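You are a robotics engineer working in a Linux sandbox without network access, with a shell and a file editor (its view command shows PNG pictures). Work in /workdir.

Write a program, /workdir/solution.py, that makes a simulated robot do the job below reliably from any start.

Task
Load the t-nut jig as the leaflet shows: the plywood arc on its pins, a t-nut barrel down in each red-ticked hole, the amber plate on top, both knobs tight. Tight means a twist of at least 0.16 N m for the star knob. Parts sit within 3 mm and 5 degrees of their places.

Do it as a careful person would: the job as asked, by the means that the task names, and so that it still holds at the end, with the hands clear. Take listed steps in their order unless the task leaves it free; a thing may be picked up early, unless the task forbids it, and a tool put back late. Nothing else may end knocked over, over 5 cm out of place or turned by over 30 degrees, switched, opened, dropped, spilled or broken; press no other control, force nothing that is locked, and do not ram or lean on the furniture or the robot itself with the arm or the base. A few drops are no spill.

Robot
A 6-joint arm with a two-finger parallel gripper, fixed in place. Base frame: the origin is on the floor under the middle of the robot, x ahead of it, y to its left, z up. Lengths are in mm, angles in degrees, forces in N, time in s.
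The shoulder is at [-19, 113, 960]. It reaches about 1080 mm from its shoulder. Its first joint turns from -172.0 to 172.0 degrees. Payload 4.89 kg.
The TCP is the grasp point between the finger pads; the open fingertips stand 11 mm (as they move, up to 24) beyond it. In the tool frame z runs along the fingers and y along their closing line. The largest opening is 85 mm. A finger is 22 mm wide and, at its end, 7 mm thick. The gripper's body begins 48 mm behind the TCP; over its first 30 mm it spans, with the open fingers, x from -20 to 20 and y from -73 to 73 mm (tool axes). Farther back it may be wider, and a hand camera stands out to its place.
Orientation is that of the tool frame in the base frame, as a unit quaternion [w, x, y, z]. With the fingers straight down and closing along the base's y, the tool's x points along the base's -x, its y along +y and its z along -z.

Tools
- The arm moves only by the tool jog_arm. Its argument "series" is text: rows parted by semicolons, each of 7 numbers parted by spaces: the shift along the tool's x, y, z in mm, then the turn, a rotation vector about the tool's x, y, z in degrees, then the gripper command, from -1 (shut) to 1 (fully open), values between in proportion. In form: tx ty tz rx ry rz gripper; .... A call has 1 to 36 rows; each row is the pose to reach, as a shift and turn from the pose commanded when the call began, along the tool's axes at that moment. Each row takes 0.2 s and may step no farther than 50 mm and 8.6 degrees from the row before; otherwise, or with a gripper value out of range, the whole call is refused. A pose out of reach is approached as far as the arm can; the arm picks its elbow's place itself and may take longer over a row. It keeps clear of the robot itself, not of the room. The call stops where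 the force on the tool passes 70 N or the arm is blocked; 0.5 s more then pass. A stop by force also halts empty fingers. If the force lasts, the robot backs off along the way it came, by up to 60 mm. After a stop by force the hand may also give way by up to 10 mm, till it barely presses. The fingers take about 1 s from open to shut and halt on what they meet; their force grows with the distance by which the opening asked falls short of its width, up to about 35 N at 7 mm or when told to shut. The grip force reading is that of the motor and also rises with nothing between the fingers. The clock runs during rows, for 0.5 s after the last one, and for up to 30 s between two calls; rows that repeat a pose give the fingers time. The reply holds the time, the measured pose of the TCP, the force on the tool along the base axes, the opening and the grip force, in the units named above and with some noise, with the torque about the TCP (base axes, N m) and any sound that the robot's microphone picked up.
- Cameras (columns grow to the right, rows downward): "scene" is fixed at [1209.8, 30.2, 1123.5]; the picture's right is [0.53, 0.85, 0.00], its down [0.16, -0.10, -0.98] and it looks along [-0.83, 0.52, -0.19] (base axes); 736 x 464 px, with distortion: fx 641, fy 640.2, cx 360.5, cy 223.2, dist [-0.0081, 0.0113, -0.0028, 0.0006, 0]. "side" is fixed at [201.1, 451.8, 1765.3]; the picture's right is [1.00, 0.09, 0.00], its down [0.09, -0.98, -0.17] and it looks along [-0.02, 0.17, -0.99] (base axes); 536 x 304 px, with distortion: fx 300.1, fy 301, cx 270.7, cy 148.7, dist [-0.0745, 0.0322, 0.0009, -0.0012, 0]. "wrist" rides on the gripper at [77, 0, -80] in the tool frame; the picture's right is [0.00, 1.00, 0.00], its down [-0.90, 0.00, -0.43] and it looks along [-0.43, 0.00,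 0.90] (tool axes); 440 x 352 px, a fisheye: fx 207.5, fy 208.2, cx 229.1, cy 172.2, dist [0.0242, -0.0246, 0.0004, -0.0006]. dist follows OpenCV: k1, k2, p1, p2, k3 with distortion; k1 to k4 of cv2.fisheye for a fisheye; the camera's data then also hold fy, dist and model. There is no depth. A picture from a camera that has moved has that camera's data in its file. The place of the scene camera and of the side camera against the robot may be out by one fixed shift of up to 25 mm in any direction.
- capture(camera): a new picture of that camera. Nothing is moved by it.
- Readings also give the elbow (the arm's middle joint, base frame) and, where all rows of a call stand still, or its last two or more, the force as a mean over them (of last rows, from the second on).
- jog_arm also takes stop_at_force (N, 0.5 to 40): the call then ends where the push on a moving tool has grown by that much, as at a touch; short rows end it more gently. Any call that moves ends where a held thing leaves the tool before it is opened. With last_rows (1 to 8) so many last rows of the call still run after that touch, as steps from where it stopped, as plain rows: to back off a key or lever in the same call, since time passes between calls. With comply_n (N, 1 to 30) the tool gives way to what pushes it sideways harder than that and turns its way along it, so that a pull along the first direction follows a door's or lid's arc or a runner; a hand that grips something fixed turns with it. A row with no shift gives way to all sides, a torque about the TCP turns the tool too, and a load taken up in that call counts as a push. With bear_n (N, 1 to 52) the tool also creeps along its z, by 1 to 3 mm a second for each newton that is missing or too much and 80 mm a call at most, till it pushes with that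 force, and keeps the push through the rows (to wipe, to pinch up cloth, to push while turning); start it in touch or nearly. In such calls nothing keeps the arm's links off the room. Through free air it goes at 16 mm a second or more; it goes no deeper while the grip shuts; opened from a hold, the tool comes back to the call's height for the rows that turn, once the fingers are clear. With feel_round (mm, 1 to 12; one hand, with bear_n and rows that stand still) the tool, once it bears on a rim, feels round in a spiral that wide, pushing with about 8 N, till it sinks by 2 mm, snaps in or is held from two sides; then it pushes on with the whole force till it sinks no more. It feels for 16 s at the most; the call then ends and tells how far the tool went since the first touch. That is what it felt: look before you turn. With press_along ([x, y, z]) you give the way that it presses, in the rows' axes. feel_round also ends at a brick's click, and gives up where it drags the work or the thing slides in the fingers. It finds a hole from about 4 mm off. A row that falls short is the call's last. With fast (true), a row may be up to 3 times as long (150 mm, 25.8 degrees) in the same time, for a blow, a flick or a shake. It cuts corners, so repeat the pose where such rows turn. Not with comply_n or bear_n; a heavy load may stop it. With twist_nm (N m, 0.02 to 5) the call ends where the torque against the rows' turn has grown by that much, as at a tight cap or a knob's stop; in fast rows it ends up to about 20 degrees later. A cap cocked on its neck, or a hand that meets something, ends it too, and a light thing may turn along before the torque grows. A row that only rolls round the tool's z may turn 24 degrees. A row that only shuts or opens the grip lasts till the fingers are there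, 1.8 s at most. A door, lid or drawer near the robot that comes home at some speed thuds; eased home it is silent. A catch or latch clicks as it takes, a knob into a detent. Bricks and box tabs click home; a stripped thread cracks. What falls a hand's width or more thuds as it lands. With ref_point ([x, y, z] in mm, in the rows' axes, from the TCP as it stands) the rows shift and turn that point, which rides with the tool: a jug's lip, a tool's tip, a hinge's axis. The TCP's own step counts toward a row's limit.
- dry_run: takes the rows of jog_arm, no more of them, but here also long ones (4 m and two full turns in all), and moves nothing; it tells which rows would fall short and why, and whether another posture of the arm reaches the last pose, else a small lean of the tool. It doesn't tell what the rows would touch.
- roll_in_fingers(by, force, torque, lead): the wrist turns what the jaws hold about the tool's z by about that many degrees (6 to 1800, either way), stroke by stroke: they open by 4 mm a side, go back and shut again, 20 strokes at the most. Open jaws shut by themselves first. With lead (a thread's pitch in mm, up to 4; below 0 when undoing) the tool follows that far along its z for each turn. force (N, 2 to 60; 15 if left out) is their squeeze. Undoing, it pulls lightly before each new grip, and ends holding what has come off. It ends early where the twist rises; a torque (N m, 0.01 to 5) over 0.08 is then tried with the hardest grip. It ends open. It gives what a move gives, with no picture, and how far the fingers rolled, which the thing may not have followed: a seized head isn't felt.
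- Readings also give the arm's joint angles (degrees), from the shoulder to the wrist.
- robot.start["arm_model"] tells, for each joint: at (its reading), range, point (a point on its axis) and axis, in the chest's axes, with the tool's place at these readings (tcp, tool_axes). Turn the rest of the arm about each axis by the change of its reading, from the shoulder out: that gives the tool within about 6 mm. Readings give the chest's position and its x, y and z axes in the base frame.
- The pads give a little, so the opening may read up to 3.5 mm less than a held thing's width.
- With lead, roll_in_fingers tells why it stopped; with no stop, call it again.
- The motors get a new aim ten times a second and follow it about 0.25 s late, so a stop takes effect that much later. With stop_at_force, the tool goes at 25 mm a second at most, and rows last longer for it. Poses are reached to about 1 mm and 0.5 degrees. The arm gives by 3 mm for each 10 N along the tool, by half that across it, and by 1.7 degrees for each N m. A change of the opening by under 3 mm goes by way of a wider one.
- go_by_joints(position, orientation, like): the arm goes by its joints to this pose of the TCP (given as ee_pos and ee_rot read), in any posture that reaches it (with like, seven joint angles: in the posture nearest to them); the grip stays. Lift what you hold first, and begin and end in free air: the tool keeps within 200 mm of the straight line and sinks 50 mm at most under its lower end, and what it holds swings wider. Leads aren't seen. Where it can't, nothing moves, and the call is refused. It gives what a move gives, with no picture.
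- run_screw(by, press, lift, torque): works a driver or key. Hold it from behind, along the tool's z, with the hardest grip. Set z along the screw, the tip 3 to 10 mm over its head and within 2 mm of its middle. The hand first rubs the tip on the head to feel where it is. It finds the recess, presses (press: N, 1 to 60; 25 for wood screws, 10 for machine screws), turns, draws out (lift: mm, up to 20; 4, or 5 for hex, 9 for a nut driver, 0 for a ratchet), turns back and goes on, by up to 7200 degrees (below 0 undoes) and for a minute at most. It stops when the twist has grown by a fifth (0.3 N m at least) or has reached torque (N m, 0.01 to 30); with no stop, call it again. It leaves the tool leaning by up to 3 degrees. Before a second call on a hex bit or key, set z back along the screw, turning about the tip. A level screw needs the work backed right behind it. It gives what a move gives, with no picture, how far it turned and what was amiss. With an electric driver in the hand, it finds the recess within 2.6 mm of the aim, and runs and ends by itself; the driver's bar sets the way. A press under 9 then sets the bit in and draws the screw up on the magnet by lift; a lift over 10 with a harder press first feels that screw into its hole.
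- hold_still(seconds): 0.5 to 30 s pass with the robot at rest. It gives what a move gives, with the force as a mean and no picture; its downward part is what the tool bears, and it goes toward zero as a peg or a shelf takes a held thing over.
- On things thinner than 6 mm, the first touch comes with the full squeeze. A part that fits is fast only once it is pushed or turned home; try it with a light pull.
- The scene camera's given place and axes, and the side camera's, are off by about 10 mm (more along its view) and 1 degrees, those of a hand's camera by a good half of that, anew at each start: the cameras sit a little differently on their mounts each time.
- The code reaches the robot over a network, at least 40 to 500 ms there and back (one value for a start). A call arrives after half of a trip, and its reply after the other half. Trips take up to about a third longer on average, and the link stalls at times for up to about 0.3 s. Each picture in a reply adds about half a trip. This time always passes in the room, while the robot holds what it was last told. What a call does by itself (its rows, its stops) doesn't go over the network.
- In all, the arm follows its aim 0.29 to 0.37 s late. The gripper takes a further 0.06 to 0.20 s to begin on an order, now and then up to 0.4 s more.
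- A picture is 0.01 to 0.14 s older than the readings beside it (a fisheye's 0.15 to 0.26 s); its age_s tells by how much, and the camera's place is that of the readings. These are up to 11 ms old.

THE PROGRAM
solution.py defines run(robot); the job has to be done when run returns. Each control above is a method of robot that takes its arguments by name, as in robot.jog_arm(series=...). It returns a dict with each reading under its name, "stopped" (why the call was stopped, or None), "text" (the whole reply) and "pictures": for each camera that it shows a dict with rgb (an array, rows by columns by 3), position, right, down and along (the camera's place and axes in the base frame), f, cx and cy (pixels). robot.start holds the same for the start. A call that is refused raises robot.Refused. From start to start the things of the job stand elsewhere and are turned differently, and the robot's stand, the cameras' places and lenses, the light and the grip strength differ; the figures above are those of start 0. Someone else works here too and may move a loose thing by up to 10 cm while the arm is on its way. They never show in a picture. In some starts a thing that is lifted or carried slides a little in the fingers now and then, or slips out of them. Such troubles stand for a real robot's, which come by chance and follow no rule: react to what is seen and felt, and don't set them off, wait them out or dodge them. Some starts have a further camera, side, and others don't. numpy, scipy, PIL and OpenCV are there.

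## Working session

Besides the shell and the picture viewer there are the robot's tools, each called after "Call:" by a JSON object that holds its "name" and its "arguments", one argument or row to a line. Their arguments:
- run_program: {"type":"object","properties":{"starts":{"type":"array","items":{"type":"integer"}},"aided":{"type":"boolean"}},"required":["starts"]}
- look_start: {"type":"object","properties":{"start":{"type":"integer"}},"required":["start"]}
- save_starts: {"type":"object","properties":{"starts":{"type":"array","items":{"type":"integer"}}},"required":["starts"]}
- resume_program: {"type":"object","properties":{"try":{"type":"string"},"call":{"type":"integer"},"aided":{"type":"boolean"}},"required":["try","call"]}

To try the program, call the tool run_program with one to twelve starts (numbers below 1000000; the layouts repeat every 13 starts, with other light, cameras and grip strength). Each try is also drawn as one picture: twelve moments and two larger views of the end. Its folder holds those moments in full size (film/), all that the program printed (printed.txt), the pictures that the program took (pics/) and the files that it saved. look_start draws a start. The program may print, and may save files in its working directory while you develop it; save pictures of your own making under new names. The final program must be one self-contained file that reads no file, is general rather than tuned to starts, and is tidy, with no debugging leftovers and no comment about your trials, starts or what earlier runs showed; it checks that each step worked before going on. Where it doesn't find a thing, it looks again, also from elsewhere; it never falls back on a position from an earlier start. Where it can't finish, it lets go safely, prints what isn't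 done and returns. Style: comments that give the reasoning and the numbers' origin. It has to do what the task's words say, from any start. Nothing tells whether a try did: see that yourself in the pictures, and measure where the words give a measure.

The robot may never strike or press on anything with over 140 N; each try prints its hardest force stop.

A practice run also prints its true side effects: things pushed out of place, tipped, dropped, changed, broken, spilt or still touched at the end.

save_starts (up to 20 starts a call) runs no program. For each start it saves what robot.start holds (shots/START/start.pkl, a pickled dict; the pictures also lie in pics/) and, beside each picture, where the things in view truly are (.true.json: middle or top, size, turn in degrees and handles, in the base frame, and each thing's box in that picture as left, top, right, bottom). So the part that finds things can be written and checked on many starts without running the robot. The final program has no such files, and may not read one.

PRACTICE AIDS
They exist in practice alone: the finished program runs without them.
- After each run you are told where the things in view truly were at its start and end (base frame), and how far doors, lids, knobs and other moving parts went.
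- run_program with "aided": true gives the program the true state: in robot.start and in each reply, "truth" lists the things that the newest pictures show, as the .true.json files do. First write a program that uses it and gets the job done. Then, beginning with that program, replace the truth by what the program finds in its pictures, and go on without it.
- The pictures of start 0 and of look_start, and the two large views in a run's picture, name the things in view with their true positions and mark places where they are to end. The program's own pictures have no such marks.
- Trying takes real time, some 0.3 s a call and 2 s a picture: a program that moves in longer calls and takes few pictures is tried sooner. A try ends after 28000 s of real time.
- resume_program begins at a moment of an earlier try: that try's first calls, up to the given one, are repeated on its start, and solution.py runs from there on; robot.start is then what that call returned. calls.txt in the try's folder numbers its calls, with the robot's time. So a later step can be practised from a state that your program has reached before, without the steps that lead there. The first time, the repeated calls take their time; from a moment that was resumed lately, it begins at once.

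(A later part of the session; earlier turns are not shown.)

```bash
cd /workdir; cat parts/60_space.py parts/70_scout.py
```

```text
# ------------------------------------------------------------------------------------------------ keeping clear

def raised(pose, height):
    return Pose(pose.origin + height * UP, pose.axes)


def backed(tool, distance):
    """A tool pose drawn back from a grasp: upward, but in the plane of the pads."""
    return Pose(tool.origin + distance * directions(UP - tool.axes[:, 1] * tool.axes[2, 1]), tool.axes)


def underside(tool, boxes):
    """The height of the lowest corner of these boxes."""
    return (tool(np.mean(boxes, axis=2))[:, 2] - np.ptp(boxes, axis=2) / 2 @ np.abs(tool.axes[2])).min()


class Space:
    """What the hand must keep clear of, as points on it, and the ways that do."""

    def __init__(self, arm, jig):
        self.arm, self.floor = arm, jig.origin[2]
        self.posts = [jig(np.vstack([top + circle(4, 6, -down) for down in np.arange(0, top[2] - BASE_TOP, 6)]))
                      for top in np.vstack([PINS, STUDS])]
        self.fixed = np.vstack([jig(slab_points(rectangle(BASE_SIZE), BASE_TOP))] + self.posts)
        self.others = np.zeros((0, 3))      # the things that are no part of the job
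        self.parts = []                     # loose or seated, but not in the hand
        self.load = None                    # what the hand holds, as a box in the tool frame

    def known(self, kind, seated=None):
        return [part for part in self.parts if isinstance(part, kind) and seated in (None, part.seated)]

    def points(self, but=None):
        return np.vstack([self.fixed, self.others] + [part.points for part in self.parts if part is not but])

    def neighbours(self, part):
        """The loose parts within 60 mm of this one, nearest first."""
        gaps = {other: np.linalg.norm(other.points[:, None] - part.points[::4], axis=2).min()
                for other in self.known(Part, seated=False) if other is not part}
        return sorted((other for other in gaps if gaps[other] < 60), key=gaps.get)

    def room(self, points, tool, opening, load=None):
        """The smallest gap between the hand and these points or the bench, in mm, up to 20.

        The bench's height is known far better than any outline, so 2 mm over it count like 5 mm beside something."""
        boxes = np.array(hand_boxes(opening) + HAND_REAR + ([] if load is None else [load]), float)
        middles, halves = boxes.mean(axis=2), np.ptp(boxes, axis=2) / 2
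        lowest = underside(tool, boxes)
        local = tool.local(points[points[:, 2] > lowest - 20])
        local = local[np.all((local > boxes[..., 0].min(axis=0) - 20) & (local < boxes[..., 1].max(axis=0) + 20), axis=1)]
        gaps = np.abs(local[:, None] - middles) - halves
        distances = np.linalg.norm(np.maximum(gaps, 0), axis=2) + np.minimum(gaps.max(axis=2), 0)
        return min(distances.min(initial=20.0), 4 * (lowest - self.floor) - 3)

    def reaches(self, points, tool):
        """Whether the arm has a posture for this pose that keeps its wrist joints (about 70 mm round) clear."""
        joints = self.arm.posture(tool)
        if joints is None:
            return False
        wrist = self.arm.chain(joints)[2][4:6]
        wrist = np.vstack([wrist, tool([0, 0, -WRIST_BEHIND])])
        return wrist[:, 2].min() > self.floor + 80 and np.linalg.norm(points[:, None] - wrist, axis=2).min() > 80

    def choose(self, options, but=None, least=0.7, wanted=5.0, rises=(0, 10, 20, HOVER)):
        """The best of (penalty, tool pose, opening) options that the hand can come straight down to.

        Each mm of room that an option lacks adds 2 to its penalty. Turning the camera from the robot's side, toward
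        the wrist's stop and the leaflets, adds up to 1."""
        points, best = self.points(but), (np.inf, None, None)
        options = [(penalty + abs(wrap(heading(tool.axes[:, 1]) - 90 - heading(tool.origin))) / 180, tool, opening)
                   for penalty, tool, opening in options]
        for penalty, tool, opening in sorted(options, key=lambda option: option[0]):
            if penalty >= best[0]:
                break
            needed = max(least, wanted - (best[0] - penalty) / 2)
            rooms = (self.room(points, backed(tool, rise), opening) for rise in rises)
            rooms = list(itertools.takewhile(lambda room: room > needed, rooms))
            if len(rooms) == len(rises) and self.reaches(points, tool) and self.arm.posture(backed(tool, rises[-1])) is not None:
                best = (penalty + 2 * max(0.0, wanted - min(rooms)), tool, opening)
        if best[1] is None:
            raise Trouble('the hand has no room or no reach there')
        return best[1:]

    def travel(self, goal, opening=None):
        """Takes the hand to a pose: up, across and down, no higher than keeps it and its load 9 mm clear. The opening
        changes on the way across. Near the end of its reach, the arm can only rise by drawing in."""
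        arm, points = self.arm, self.points()
        start, before = Pose(arm.aim, arm.aim_axes), min(arm.width, 85.0)
        after = before if opening is None else opening
        openings = [before], np.linspace(before, after, 1 + int(np.ceil(abs(after - before) / 30))), [after]
        spares = (min(9.0, self.room(points, start, before, self.load) - 1), 9.0,
                  min(9.0, self.room(points, goal, after, self.load) - 1))

        def above(end, height, inward):
            pull = np.clip(apart(end.origin, arm.chest) - 850, 0, inward if height else 0)
            return Pose(end.origin + height * UP - pull * unit(heading(end.origin)), end.axes)

        rises = sorted(itertools.product((0, 15, 35, 60, 100, 170), repeat=2), key=sum)
        far = max(apart(end.origin, arm.chest) for end in (start, goal)) > 850
        for (up, down), inward in itertools.product(rises, (0, 50, 130) if far else (0,)):
            stops = above(start, up, inward), above(goal, down, inward), goal
            if self.passable(points, stops, openings, spares):
                break
        else:
            raise Trouble('the hand has no clear way there')
        if up:
            arm.move(stops[0].origin, stops[0].axes, 25.0)
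        arm.move(stops[1].origin, stops[1].axes, 40.0, opening)
        if down:
            arm.move(goal.origin, goal.axes, 25.0)

    def passable(self, points, stops, openings, spares):
        arm = self.arm
        since = (arm.aim, arm.aim_axes, arm.joints)
        for stop, widths, spare in zip(stops, openings, spares):
            way = arm.path(stop.origin, stop.axes, 12.0, since)
            if way is None:
                return False
            for (tcp, axes), width in itertools.product(way[0], widths):
                if self.room(points, Pose(tcp, axes), width, self.load) < spare:
                    return False
            since = (stop.origin, stop.axes, way[1])
        return True


# ------------------------------------------------------------------------------------------------ finding the parts

class Scout:
    """Looks for the parts and keeps the space's list of them true."""

    def __init__(self, eye, jig, space):
        self.eye, self.jig, self.space = eye, jig, space
        self.base = jig(rectangle(BASE_SIZE) + BASE_TOP * UP)
        self.board = None           # the wooden board beside the jig; like the base, as the outline of its top
        self.grid = None            # the survey's raster,
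        self.open_bench = None      # and its cells on which a part can lie
        self.fresh = True           # till both slabs have been found: nothing has been lifted yet
        self.empty = []             # places that looked like a part from afar, but not from near
        self.shifts = itertools.cycle([(0, 0), (-60, -70), (30, -35)])      # each survey looks from elsewhere

    def ground(self, but=None):
        parts = sorted((part for part in self.space.parts if part is not but), key=lambda part: part.middle[2])
        return Ground(self.grid, [self.base, self.board] + [surface for part in parts for surface in part.surfaces])

    def blank(self, views):
        """Keeps what is known from passing for a small part in these pictures: the slabs' edges, the posts, and the
        small parts that are seated."""
        edges = [top - down * UP for top in (self.base, self.board) for down in (0, BASE_TOP)]
        for slab in self.space.known(Slab):
            edges += [slab.top, slab.pose(slab.outline)]
        bodies = self.space.posts + [part.points[::4] for part in self.space.known(Round, seated=True)]
        for view in views:
            view.known_edges = [rim(edge, 10.0) for edge in edges]
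            for body in bodies:
                view.hide(body)
        return views

    def look_at(self, target, views, distance):
        """A close picture of a place, about 26 degrees off the vertical and from another side than the views so far."""
        sights, options = [directions(view.camera.origin - target) for view in views], []
        for yaw, lean, aside in itertools.product(range(0, 360, 20), range(-30, 31, 15), (0, 45)):
            axes = hand_pose(yaw, lean)
            tool = Pose(target - axes @ [aside, 0, distance], axes)
            sight = directions(tool(CAMERA) - target)
            slant, *others = np.degrees(np.arccos(np.clip(np.array([UP] + sights) @ sight, -1, 1)))
            effort = np.linalg.norm(rotvec(self.eye.arm.axes.T @ axes)) / 200 + abs(lean) / 30
            sameness = sum(max(0, 35 - angle) for angle in others) / 10
            options.append((sameness + abs(slant - 26) / 10 + effort, tool, 85.0))
        self.space.travel(*self.space.choose(options, least=12, wanted=12, rises=(0,)))
        return self.eye.look()

    def look_over(self, part, distance=75.0):
        views = []
        for sight in part.sights:
            views.append(self.look_at(part.pose(sight), views, distance))
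        return views

    def measure(self, part):
        """Measures a loose part from near, and in doubt from nearer still. One that is not there is struck off."""
        small, ground, found = isinstance(part, Round), self.ground(but=part), False
        with contextlib.suppress(Trouble):
            # After a mishap, a slab may lie on the jig, 60 mm higher than the survey has it.
            views = self.look_over(part, 75.0 if small or self.fresh else 125.0)
            found = part.locate(self.blank(views) if small else views, ground)
            if not part.plain and (found or small):
                for sight in itertools.islice(itertools.cycle(part.sights), 3):
                    views.append(self.look_at(part.pose(sight), views, 55.0))
                found = part.locate(self.blank(views) if small else views, ground)
        twins = [other for other in self.space.known(type(part)) if apart(other.middle, part.middle) < 10]
        if not found or twins != [part]:
            self.space.parts.remove(part)
        return part in self.space.parts

    def overview(self):
        """Takes the hand up over the jig."""
        self.space.travel(Pose(self.jig((0, -120, 200)), hand_pose(self.jig.yaw - 90, -8)), 85.0)

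    def take_stock(self):
        """Forgets the loose parts, surveys the bench and measures them anew. Returns whether the kit is complete."""
        jig, space = self.jig, self.space
        self.overview()
        # Two rows of four pictures cover the bench round the jig. From 270 mm up, a nut is 17 pixels across.
        shift, far = next(self.shifts)
        stands = zip(np.repeat([-270, -60, 150, 350], 2) + shift, [-240, far, far, -240] * 2)
        views = [self.eye.look_from(jig((x, y, 270)), hand_pose(jig.yaw - 90, -8)) for x, y in stands]
        space.parts = space.known(Part, seated=True)
        survey = Survey(views, jig)
        self.find_slabs(survey)
        self.blank(views)
        for kind, search in ((Knob, survey.knobs), (Nut, survey.nuts)):
            self.find_small_parts(kind, search)
        return all(len(space.known(kind)) == kind.number for kind in (Arc, Nut, Plate, Knob))

    def find_slabs(self, survey):
        """Measures the best match for each slab; where it is none, its cells count less and the next best follows."""
        space, heights = self.space, [10] if self.fresh else [10, 30, 50]
        weights = {kind: 1.0 * (survey.on_bench if self.fresh else self.open_bench) for kind in (Arc, Plate)}
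        for _ in range(3):
            measured = space.known(Slab)
            if not space.known(Arc):
                space.parts.append(Arc(survey.arc(heights, weights[Arc])))
            if not space.known(Plate):
                woods = [self.base, space.known(Arc)[0].top]
                allowed = survey.outside(woods if self.fresh else [self.board])
                space.parts.append(Plate(survey.plate(heights, weights[Plate] * allowed, woods)))
            if self.fresh:
                self.map_others(survey, [self.base] + [slab.top for slab in space.known(Slab)])
            for slab in space.known(Slab):
                cells = survey.grid.mask(slab.top, 3)
                if slab not in measured and not self.measure(slab):
                    weights[type(slab)][cells] *= 0.6
            if len(space.known(Slab)) == 2:
                self.fresh = False
                return

    def map_others(self, survey, taken):
        """Enters the things that are no part of the job."""
        grid, board = survey.grid, survey.board(taken)
        self.grid, self.board = grid, board(rectangle(BOARD_SIZE) + BOARD_TOP * UP)
        heights = survey.other_heights(taken + [self.board])
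        tops = grid.points(heights)[::3, ::3][heights[::3, ::3] > 0]
        self.space.others = np.vstack([tops, board(slab_points(rectangle(BOARD_SIZE), BOARD_TOP))])
        self.open_bench = survey.on_bench & ~grown(heights > 0, 5) & (grid.x < 480)     # beyond lies another job's kit

    def find_small_parts(self, kind, search):
        """Measures the likeliest places till the kit's number is found beyond doubt; else the best of the rest count."""
        space, grid, ground, allowed = self.space, self.grid, self.ground(), self.open_bench.copy()
        for screw in self.jig(SCREWS):
            allowed &= ~grid.mask(screw + circle(7.0))
        for part in space.known(Round):
            allowed &= ~grid.mask(part.middle + circle(part.span / 2 + (0 if part.seated else 10)))
        places, wanted = search(allowed, ground), kind.number - len(space.known(kind))
        ranks = [rank + 3 * sum(apart(place, other) < 10 for other in self.empty) for rank, place in enumerate(places)]
        for index in np.argsort(ranks)[:wanted + 7]:
            if sum(part.score > kind.sure_score for part in space.known(kind, seated=False)) < wanted:
                part = kind(level(places[index] + np.median(ground.near(places[index], kind.span / 2)) * UP, 0))
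                space.parts.append(part)
                if not self.measure(part):
                    self.empty.append(places[index])
        for part in sorted(space.known(kind, seated=False), key=lambda part: -part.score)[wanted:]:
            space.parts.remove(part)

    def clearance(self, part, above):
        """A function that tells how far points are, seen from above, from whatever else stands higher than `above`
        and from the bench's edge; below zero inside."""
        grid, points = self.grid, self.space.points(but=part)
        taken = np.zeros(grid.x.shape, bool)
        cells = np.round(grid.cells(points[points[:, 2] > above])).astype(int)
        taken[tuple(np.clip(cells[:, ::-1], 0, np.array(taken.shape) - 1).T)] = True
        free = self.open_bench & grown(~grown(taken, 3), 3)
        gaps = ndimage.distance_transform_edt(free) - ndimage.distance_transform_edt(~free)
        return lambda places: grid.cell * pick(gaps.astype(np.float32), grid.cells(places))
```

```bash
cd /workdir; cat parts/80_hand.py parts/90_job.py
```

```text
# ------------------------------------------------------------------------------------------------ handling the parts

def leaned(pose, degrees):
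    """A pose with its top tipped toward the robot; a hand that leans so reaches 4 mm farther for each degree."""
    return Pose(pose.origin, from_rotvec(degrees * np.cross(unit(heading(pose.origin)), UP)) @ pose.axes)


class Hand:
    """Takes parts, sets them down and puts them into their seats."""

    def __init__(self, arm, scout):
        self.arm, self.scout, self.eye, self.space = arm, scout, scout.eye, scout.space
        self.part, self.held = None, None       # the part in the fingers, and its pose in the tool frame
        self.width = 0.0                        # what the fingers read as they took it
        self.tried = []                         # the tool poses of all grasps so far

    def hold(self, part, held):
        self.part, self.held = part, held
        self.space.load = None if part is None else np.array([held(part.shape).min(axis=0), held(part.shape).max(axis=0)]).T

    def confirm(self, part):
        """Makes sure that a part still lies where it was measured; someone else may have moved it."""
        if part.strayed([self.eye.look()], part.pose, LYING)[1] > part.noise + 1.5:
            self.scout.empty.append(part.middle)
            raise Trouble('the %s is not where it was measured' % part.name)

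    def plan(self, part, least):
        """The best grasp of a part. One that was tried at the same place before has failed, so others come first."""
        tried = [tool for tool in self.tried if apart(tool.origin, part.middle) < 100]

        def repeats(tool):
            return sum(np.linalg.norm(tool.origin - other.origin) < 2 and abs(tool.axes[:, 1] @ other.axes[:, 1]) > 0.99 for other in tried)

        options = [(penalty + 8 * repeats(tool), tool, opening) for penalty, tool, opening in part.grasps() if repeats(tool) < 2]
        return self.space.choose(options, but=part, least=least)

    def grasp(self, part, tool, opening):
        arm = self.arm
        self.tried.append(tool)
        self.space.travel(backed(tool, HOVER), opening)
        self.confirm(part)
        pads = np.array([0, 0, finger_reach(part.span) - 4])
        if arm.ease(tool(pads) - arm.axes @ pads, step=3.0, stop_at_force=6):
            raise Trouble('the fingers met something beside the %s' % part.name)
        self.confirm(part)
        # The closing pads centre the part between them and square it to themselves.
        planned, (x, _, z) = tool.inverse().times(part.pose), arm.tool.local(part.pose.origin)
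        self.width = arm.grip(0)
        # A part that lies askew may turn as the pads close, which does no harm: it is then set down.
        if not (part.stem_width if part.askew else part.span) - 4 < self.width < part.span + 4:
            raise Trouble('the fingers did not close on the %s' % part.name)
        self.space.parts.remove(part)
        self.hold(part, Pose([x, planned.origin[1], z], planned.axes))

    def lift(self):
        """Empty fingers slide off along their pads. A load goes straight up, and gives way to what it brushes."""
        arm = self.arm
        above = raised(arm.tool, HOVER) if self.part else backed(arm.tool, HOVER)
        if arm.posture(above, bend=5.0) is not None:
            arm.ease(above.origin, step=5.0, comply_n=4 if self.part else 20)

    def release(self, opening):
        """Opens the fingers and draws them up. The part is entered as it was let go."""
        part = self.part
        part.pose = self.arm.tool.times(self.held)
        self.arm.grip(opening)
        self.hold(None, None)
        self.space.parts.append(part)
        self.lift()
        return part

    def take_any(self, parts, wary):
        """Lifts the first of these parts that the fingers have room at, and returns it; None if there is none.
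        A wary hand wants more room where it has tried in vain before."""
        for part in parts:
            again = any(np.linalg.norm((part.points - tool.origin)[:, :2], axis=1).min() < 20 for tool in self.tried)
            try:
                grasp = self.plan(part, 2.5 if wary and again else 0.7)
            except Trouble:
                continue
            self.grasp(part, *grasp)
            self.lift()
            return part
        return None

    def fetch(self, kind):
        """Ends with a part of this kind in the hand, ready for its seat; till it is, it is set down and taken again.
        One that is hemmed in is pushed free, or else its nearest loose neighbour is moved away."""
        space = self.space

        def order(part):        # what lies on the jig is in the way, and goes first
            on_jig = np.all(2 * np.abs(self.scout.jig.local(part.middle)[:2]) < BASE_SIZE)
            return 10 * part.tilt + apart(part.middle, self.arm.chest) - 3000 * on_jig

        for _ in range(8):
            loose = sorted(space.known(kind, seated=False), key=order)
            if not loose:
                raise Trouble('no %s was found' % kind.name)
            part = self.take_any(loose, wary=True)
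            if part and part.ready(self.held):
                return
            if part is None and self.shove(loose[0]):
                continue
            part = part or self.take_any(loose + space.neighbours(loose[0]), wary=False)
            if part is None:
                raise Trouble('the fingers find no room at the %s' % kind.name)
            self.set_down()
            self.find_again(part)
        raise Trouble('the %s cannot be taken upright' % kind.name)

    def find_again(self, part):
        """Measures a part that the hand has just left, and that may have settled or toppled."""
        place = part.pose.origin if isinstance(part, Slab) else part.middle
        part.pose = level(at_height(place, part.bottom), part.pose.yaw)
        if not self.scout.measure(part):
            raise Trouble('the %s did not stay where it was left' % part.name)

    def pushers(self, part, bearing):
        """Poses of the shut hand 4 mm short of pushing a part this way, as options to choose from. Low down, in the
        middle and with the fingers' backs, it pushes straightest."""
        points, ahead = part.points, unit(bearing)
        heights = max(part.bottom, self.space.floor) + 3, points[:, 2].max() - 4
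        for yaw, aside, high in itertools.product((0, 90, 180, 270), (0, -8, 8), (0, 1)):
            place = at_height(part.middle + aside * unit(bearing + 90), heights[high] + finger_reach(0))
            lane = level(place, bearing).local(points)
            start = Pose(place + (lane[np.abs(lane[:, 1]) < 17, 0].min() - 21) * ahead, hand_pose(bearing + yaw))
            gap = self.space.room(points, start, 0.0)
            yield 2 * (yaw % 180 == 0) + abs(aside) / 2 + 4 * high, Pose(start.origin + (gap - 4) * ahead, start.axes), 0.0

    def shove(self, part):
        """Pushes a part that lies too close to something with the shut fingers, just as far as makes room to take it.
        Returns False if there is no way to."""
        arm, space, start = self.arm, self.space, part.pose
        clearance, options = self.scout.clearance(part, max(part.bottom, space.floor) + 3), []
        needed = min(clearance(part.points).min(), 3.0) - 2.0
        for bearing in (start.yaw + np.arange(0, 360, 90) if isinstance(part, Slab) else range(0, 360, 15)):
            ahead = unit(bearing)
            with contextlib.suppress(Trouble):
                tool, _ = space.choose(self.pushers(part, bearing), least=1.5, wanted=3.5)
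                for distance in range(15, min([option[0] for option in options], default=165), 15):
                    end = Pose(tool.origin + (distance + 4) * ahead, tool.axes)
                    part.pose = Pose(start.origin + distance * ahead, start.axes)
                    if clearance(part.points).min() < needed:
                        break
                    space.choose([(0, end, 0.0)], but=part, least=1.5)
                    with contextlib.suppress(Trouble):
                        self.plan(part, 4.5)
                        options.append((distance, tool, end, part.pose))
                        break
            part.pose = start
        if not options:
            return False
        _, tool, end, goal = options[-1]
        space.travel(raised(tool, HOVER), 0.0)
        self.confirm(part)
        if arm.ease(tool.origin, step=3.0, stop_at_force=6) or arm.ease(end.origin, step=4.0, stop_at_force=12):
            raise Trouble('the %s does not slide' % part.name)
        arm.ease(arm.tcp + 3 * directions(tool.origin - end.origin))
        self.lift()
        part.pose = goal
        self.find_again(part)
        return True

    def landing_lean(self):
        """The lean that brings the held part nearest to upright while it still meets the bench 2 mm before the hand.
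        A part that is let go any higher swings down between the opening pads."""
        points, boxes = self.held(self.part.shape), hand_boxes(self.width) + HAND_REAR
        for lean in np.linspace(np.clip(upright_lean(self.held.axes[:, 2]), *LEANS), 0, 30):
            hand = Pose([0, 0, 0], hand_pose(0, lean))
            if hand(points)[:, 2].min() < underside(hand, boxes) - 2:
                break
        return lean

    def set_down(self):
        """Stands the held part on a free spot in easy reach, as upright as the hand's lean allows."""
        arm, space, part, grid = self.arm, self.space, self.part, self.scout.grid
        spots = grid.points()[::16, ::16][grid.x[::16, ::16] < 360]
        spots = spots[np.linalg.norm((spots - arm.chest)[:, :2], axis=1) < 900]
        lean, clearance, options = self.landing_lean(), self.scout.clearance(None, space.floor), []
        for yaw in self.scout.jig.yaw + np.arange(0, 360, 30):
            hand = Pose([0, 0, 0], hand_pose(yaw, lean))
            points = hand(self.held(part.shape))
            lowest = min(points[:, 2].min(), underside(hand, hand_boxes(self.width)) - 2)
            tcps = spots - at_height(points.mean(axis=0), lowest)
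            options += [(apart(tcp, arm.tcp) / 200 + max(0, 50 - room) / 5, Pose(tcp, hand.axes), part.span + 10)
                        for tcp, room in zip(tcps, clearance(tcps[:, None] + points[::5]).min(axis=1)) if room > 6]
        tool, opening = space.choose(options, least=4)
        space.travel(raised(tool, HOVER))
        if not arm.ease(tool.origin + 4 * UP, step=3.0, stop_at_force=6):
            arm.ease(tool.origin - 2 * UP, step=1.0, stop_at_force=3)
        self.release(opening)

    def over(self, part, held, seat):
        """The tool pose and the opening that suit a part in its seat best."""
        seats = [(lean, leaned(seat, lean).nudged([0, 0, 0, 0, 0, yaw])) for lean in part.leans for yaw in part.turns]
        return self.space.choose([(2 * lean + penalty, pose.times(held.inverse()), part.span + margin)
                                  for lean, pose in seats for penalty, margin in ((0, 10), (1.5, 6))], but=part)

    def present(self, seat, tolerance):
        """Brings the held part over its seat and checks how it sits in the fingers: it may have slid.
        Returns the opening to let go with."""
        arm, part = self.arm, self.part
        for _ in range(3):
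            tool, opening = self.over(part, self.held, seat)
            self.space.travel(raised(tool, part.entry + 20))
            found, shift = part.strayed([self.eye.look()], arm.tool.times(self.held), HELD)
            if shift < tolerance:
                return opening
            if found is None or isinstance(part, Round):    # one picture does not tell which way a small part slid
                break
            self.hold(part, arm.tool.inverse().times(found))
        raise Trouble('the %s has slid in the fingers' % part.name)

    def insert(self, seat):
        """Lowers the held part into its seat. Where it lands on a rim instead, it is tried again a little to the side,
        and a smaller shift in the fingers is believed. Returns the opening to let go with."""
        arm, part = self.arm, self.part
        for tolerance, offsets in ((2, np.zeros((2, 3))), (1, circle(0.8, 6)), (1, circle(1.6, 10))):
            opening = self.present(seat, tolerance * part.noise)
            for place in seat.origin + offsets:
                arm.ease(place + (part.entry + 2.5) * UP - arm.axes @ self.held.origin, step=3.0, stop_at_force=10)
                arm.ease(place - 2.5 * UP - arm.axes @ self.held.origin, step=1.0, comply_n=2, stop_at_force=6)
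                if arm.tool(self.held.origin)[2] < seat.origin[2] + 3.5:       # half of the shortest entry
                    return opening
                arm.ease(arm.tcp + 2.5 * UP)
            self.lift()
        raise Trouble('the %s does not go into its seat' % part.name)

    def tighten(self):
        """Runs the held knob down its stud (5.6 turns of 1.25 mm) till it takes 0.3 N m, about twice what is asked."""
        arm = self.arm
        for _ in range(5):
            stopped = arm.read(arm.call('roll_in_fingers', by=1800, force=20, torque=0.3, lead=1.25))['stopped']
            arm.aim, arm.aim_axes, arm.opening = arm.tcp, arm.axes, arm.width
            if stopped and 'rose to the torque' in stopped:
                return
        raise Trouble('the knob does not get tight')

    def put(self, kind, seat):
        """Puts a part of this kind into its seat, unless a mishap has left one there, and returns it."""
        loose = self.space.known(kind, seated=False)
        if kind is not Knob:
            for part in loose:
                if part.at(seat):
                    return part
            self.fetch(kind)
            return self.release(self.insert(seat))
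        # A knob on the stud may have taken the thread, so it is never pulled at.
        started = [knob for knob in loose if any(knob.at(raised(seat, height)) for height in (0, 3.5, THREAD))]
        if started:
            knob = started[0]
            nominal = knob.pinch(knob.head, hand_pose(knob.pose.yaw), knob.span, knob.depth).inverse().times(knob.pose)
            self.grasp(knob, *self.over(knob, nominal, Pose(at_height(seat.origin, knob.pose.origin[2]))))
        else:
            self.fetch(Knob)
            self.insert(raised(seat, THREAD))
        self.tighten()
        return self.release(self.arm.opening)

    def free(self):
        """After a trouble: sets down what the fingers still hold, and draws them clear."""
        arm = self.arm
        arm.rest()
        if self.part and arm.width > max(self.width - 6, 3) and arm.opening == 0:
            self.lift()
            self.set_down()
        else:
            self.hold(None, None)
            arm.grip(min(arm.width + 8, 85.0))
            self.lift()


# ------------------------------------------------------------------------------------------------ the job

class Job:
    def __init__(self, arm):
        eye = Eye(arm)
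        self.jig = eye.find_jig()
        self.space = Space(arm, self.jig)
        self.scout = Scout(eye, self.jig, self.space)
        self.hand = Hand(arm, self.scout)
        self.mapped = False     # whether all loose parts lie where the space has them, as far as is known

    @staticmethod
    def sits(part, views):
        """Whether the pictures show a part in its seat."""
        return part.strayed(views, part.pose, SEATED)[1] < part.noise + 1.5

    def load(self, kind, seat):
        """Puts a part of this kind into its seat and checks it there. After a trouble, the bench is surveyed anew."""
        for _ in range(8):
            try:
                if not self.mapped:
                    self.hand.free()
                    self.mapped = self.scout.take_stock()
                part = self.hand.put(kind, seat)
                part.pose = seat
                if not self.sits(part, self.scout.look_over(part) if kind is not Nut else [self.scout.eye.look()]):
                    raise Trouble('the %s does not sit right' % kind.name)
                part.seated = True
                return part
            except Trouble as trouble:
                print('Looking again: %s.' % trouble)
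                self.mapped = False
        raise Trouble('the %s could not be loaded' % kind.name)

    def load_nuts(self, arc):
        """Fills the ticked holes, and looks at all nuts once more before the plate covers them."""
        holes = ticked_holes(self.scout.look_over(arc), arc.pose)
        if len(holes) != Nut.number:
            holes = ticked_holes(self.scout.look_over(arc, 55.0), arc.pose)
        if not holes:
            raise Trouble('the arc shows no red ticks')
        seats = [Pose(arc.pose(hole - Nut.entry * UP), self.jig.axes) for hole in holes]
        for _ in range(3):
            for seat in seats:
                if not any(nut.at(seat) for nut in self.space.known(Nut, seated=True)):
                    self.load(Nut, seat)
            views = self.scout.look_over(arc)
            strays = [nut for nut in self.space.known(Nut, seated=True) if not self.sits(nut, views)]
            if not strays:
                return
            for nut in strays:
                nut.seated = self.mapped = False
        raise Trouble('the t-nuts do not stay in their holes')

    def work(self):
        jig = self.jig
        self.load_nuts(self.load(Arc, Pose(jig(BASE_TOP * UP), jig.axes)))
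        flanges = BASE_TOP + ARC_THICK + NUT_HEIGHT - Nut.entry
        self.load(Plate, Pose(jig(at_height(STUDS.mean(axis=0), flanges)), jig.axes))
        for stud in STUDS:
            self.load(Knob, Pose(jig(at_height(stud, flanges + PLATE_THICK)), jig.axes))

    def missing(self):
        counts = [(kind.number - len(self.space.known(kind, seated=True)), kind.name) for kind in (Arc, Nut, Plate, Knob)]
        return ', '.join('%d x %s' % count for count in counts if count[0] > 0)


def run(robot):
    try:
        job = Job(Arm(robot))
    except Trouble as trouble:
        print('Nothing is loaded: %s.' % trouble)
        return
    try:
        job.work()
    except Trouble as trouble:
        print('Not finished: %s. Still to be loaded: %s.' % (trouble, job.missing()))
        with contextlib.suppress(Trouble):
            job.hand.free()
    with contextlib.suppress(Trouble):
        job.scout.overview()
```

```bash
cd /workdir; cp -r parts /tmp/parts_v6; awk 'length>120{print FILENAME":"FNR": "$0}' parts/*.py; ls runs | tail -12; cat runs/020_start55/printed.txt | head -30
```

```text
parts/10_arm.py:81:         The tool's lean and its roll change evenly. The roll goes the long way round if the wrist's stop bars the short."""
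parts/30_jig.py:82:         guesses = (spot_base(View(pictures[name]), arm.chest, 1100, 6)[1] for name in ('side', 'scene') if name in pictures)
parts/30_jig.py:109:         stands = [((0, -130, 380), -90, 0), ((0, -60, 290), -90, 0), ((0, -40, 230), -90, 25), ((0, -170, 200), -90, -25),
parts/30_jig.py:110:                   ((-70, -20, 200), 180, 0), ((90, -20, 200), 180, 20), ((70, -20, 200), 0, 0), ((-90, -20, 200), 0, 20)]
parts/40_fit.py:70:     return points + ARC_THICK * UP, directions(np.cross(UP, np.roll(points, -1, axis=0) - np.roll(points, 1, axis=0))) * -1
parts/40_fit.py:84:             middle, contrast = spot(view, Pose(pose(hole), pose.axes), HOLE_RADIUS, lambda colour: -colour[..., 0], reach)
parts/40_fit.py:89:                 sightings.append((np.array([hole] * 2), np.array([middle] * 2), np.array([across, np.cross(ray, across)]), np.zeros(2)))
parts/40_fit.py:104:             (on, seen), (outer, _), (inner, _) = (view.sample(arc(line + side * unit(90 - angle))) for side in (0, 4.5, -4.5))
parts/40_fit.py:136:     fits = [trace(views, pose.nudged([0, 0, 0, 0, 0, yaw]), knob_contour, lambda slope: slope[..., channel], slack, reaches)
parts/40_fit.py:169:     """For each shift of a part, the length in mm of these 2 mm pieces of its contour that lies on edges in a picture."""
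parts/40_fit.py:181:         flange = on_edges(view, pose, shifts, FLANGE_RADIUS * ring + (NUT_HEIGHT - FLANGE_THICK / 2) * UP, np.cross(UP, ring))
parts/40_fit.py:194:         hub += on_edges(view, pose, shifts, *stem_edges(pose.local(view.camera.origin), HUB_RADIUS, KNOB_HEIGHT / 2, 16.0))
parts/40_fit.py:208:         self.layers, self.heights, cells = np.zeros(grid.x.shape, int), np.zeros(grid.x.shape, np.float32), grid.points()
parts/50_survey.py:75:             image[np.hypot(self.grid.x - self.grid.x[row, column], self.grid.y - self.grid.y[row, column]) < spacing] = 0
parts/50_survey.py:125:         return np.minimum(np.maximum(heights, behind * (10 + 1.8 * cell * np.cumsum(behind, axis=0))), HIGH - BENCH_GUESS - 70)
parts/60_space.py:51:         local = local[np.all((local > boxes[..., 0].min(axis=0) - 20) & (local < boxes[..., 1].max(axis=0) + 20), axis=1)]
parts/60_space.py:79:             if len(rooms) == len(rises) and self.reaches(points, tool) and self.arm.posture(backed(tool, rises[-1])) is not None:
parts/70_scout.py:123:         """Measures the likeliest places till the kit's number is found beyond doubt; else the best of the rest count."""
parts/80_hand.py:21:         self.space.load = None if part is None else np.array([held(part.shape).min(axis=0), held(part.shape).max(axis=0)]).T
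parts/80_hand.py:34:             return sum(np.linalg.norm(tool.origin - other.origin) < 2 and abs(tool.axes[:, 1] @ other.axes[:, 1]) > 0.99 for other in tried)
parts/80_hand.py:36:         options = [(penalty + 8 * repeats(tool), tool, opening) for penalty, tool, opening in part.grasps() if repeats(tool) < 2]
parts/80_hand.py:130:             yield 2 * (yaw % 180 == 0) + abs(aside) / 2 + 4 * high, Pose(start.origin + (gap - 4) * ahead, start.axes), 0.0
parts/90_job.py:66:         counts = [(kind.number - len(self.space.known(kind, seated=True)), kind.name) for kind in (Arc, Nut, Plate, Knob)]
019_start47
019_start50
019_start51
019_start54
020_start55
020_start57
020_start58
020_start59
020_start60
020_start63
020_start64
020_start67
Looking again: dev drop.
Looking again: dev drop.
Looking again: the held thing left the tool.
Looking again: the t-nut does not go into its seat.
Looking again: dev drop.
Looking again: dev drop.
real 2292 sim 2261 pics 305
```

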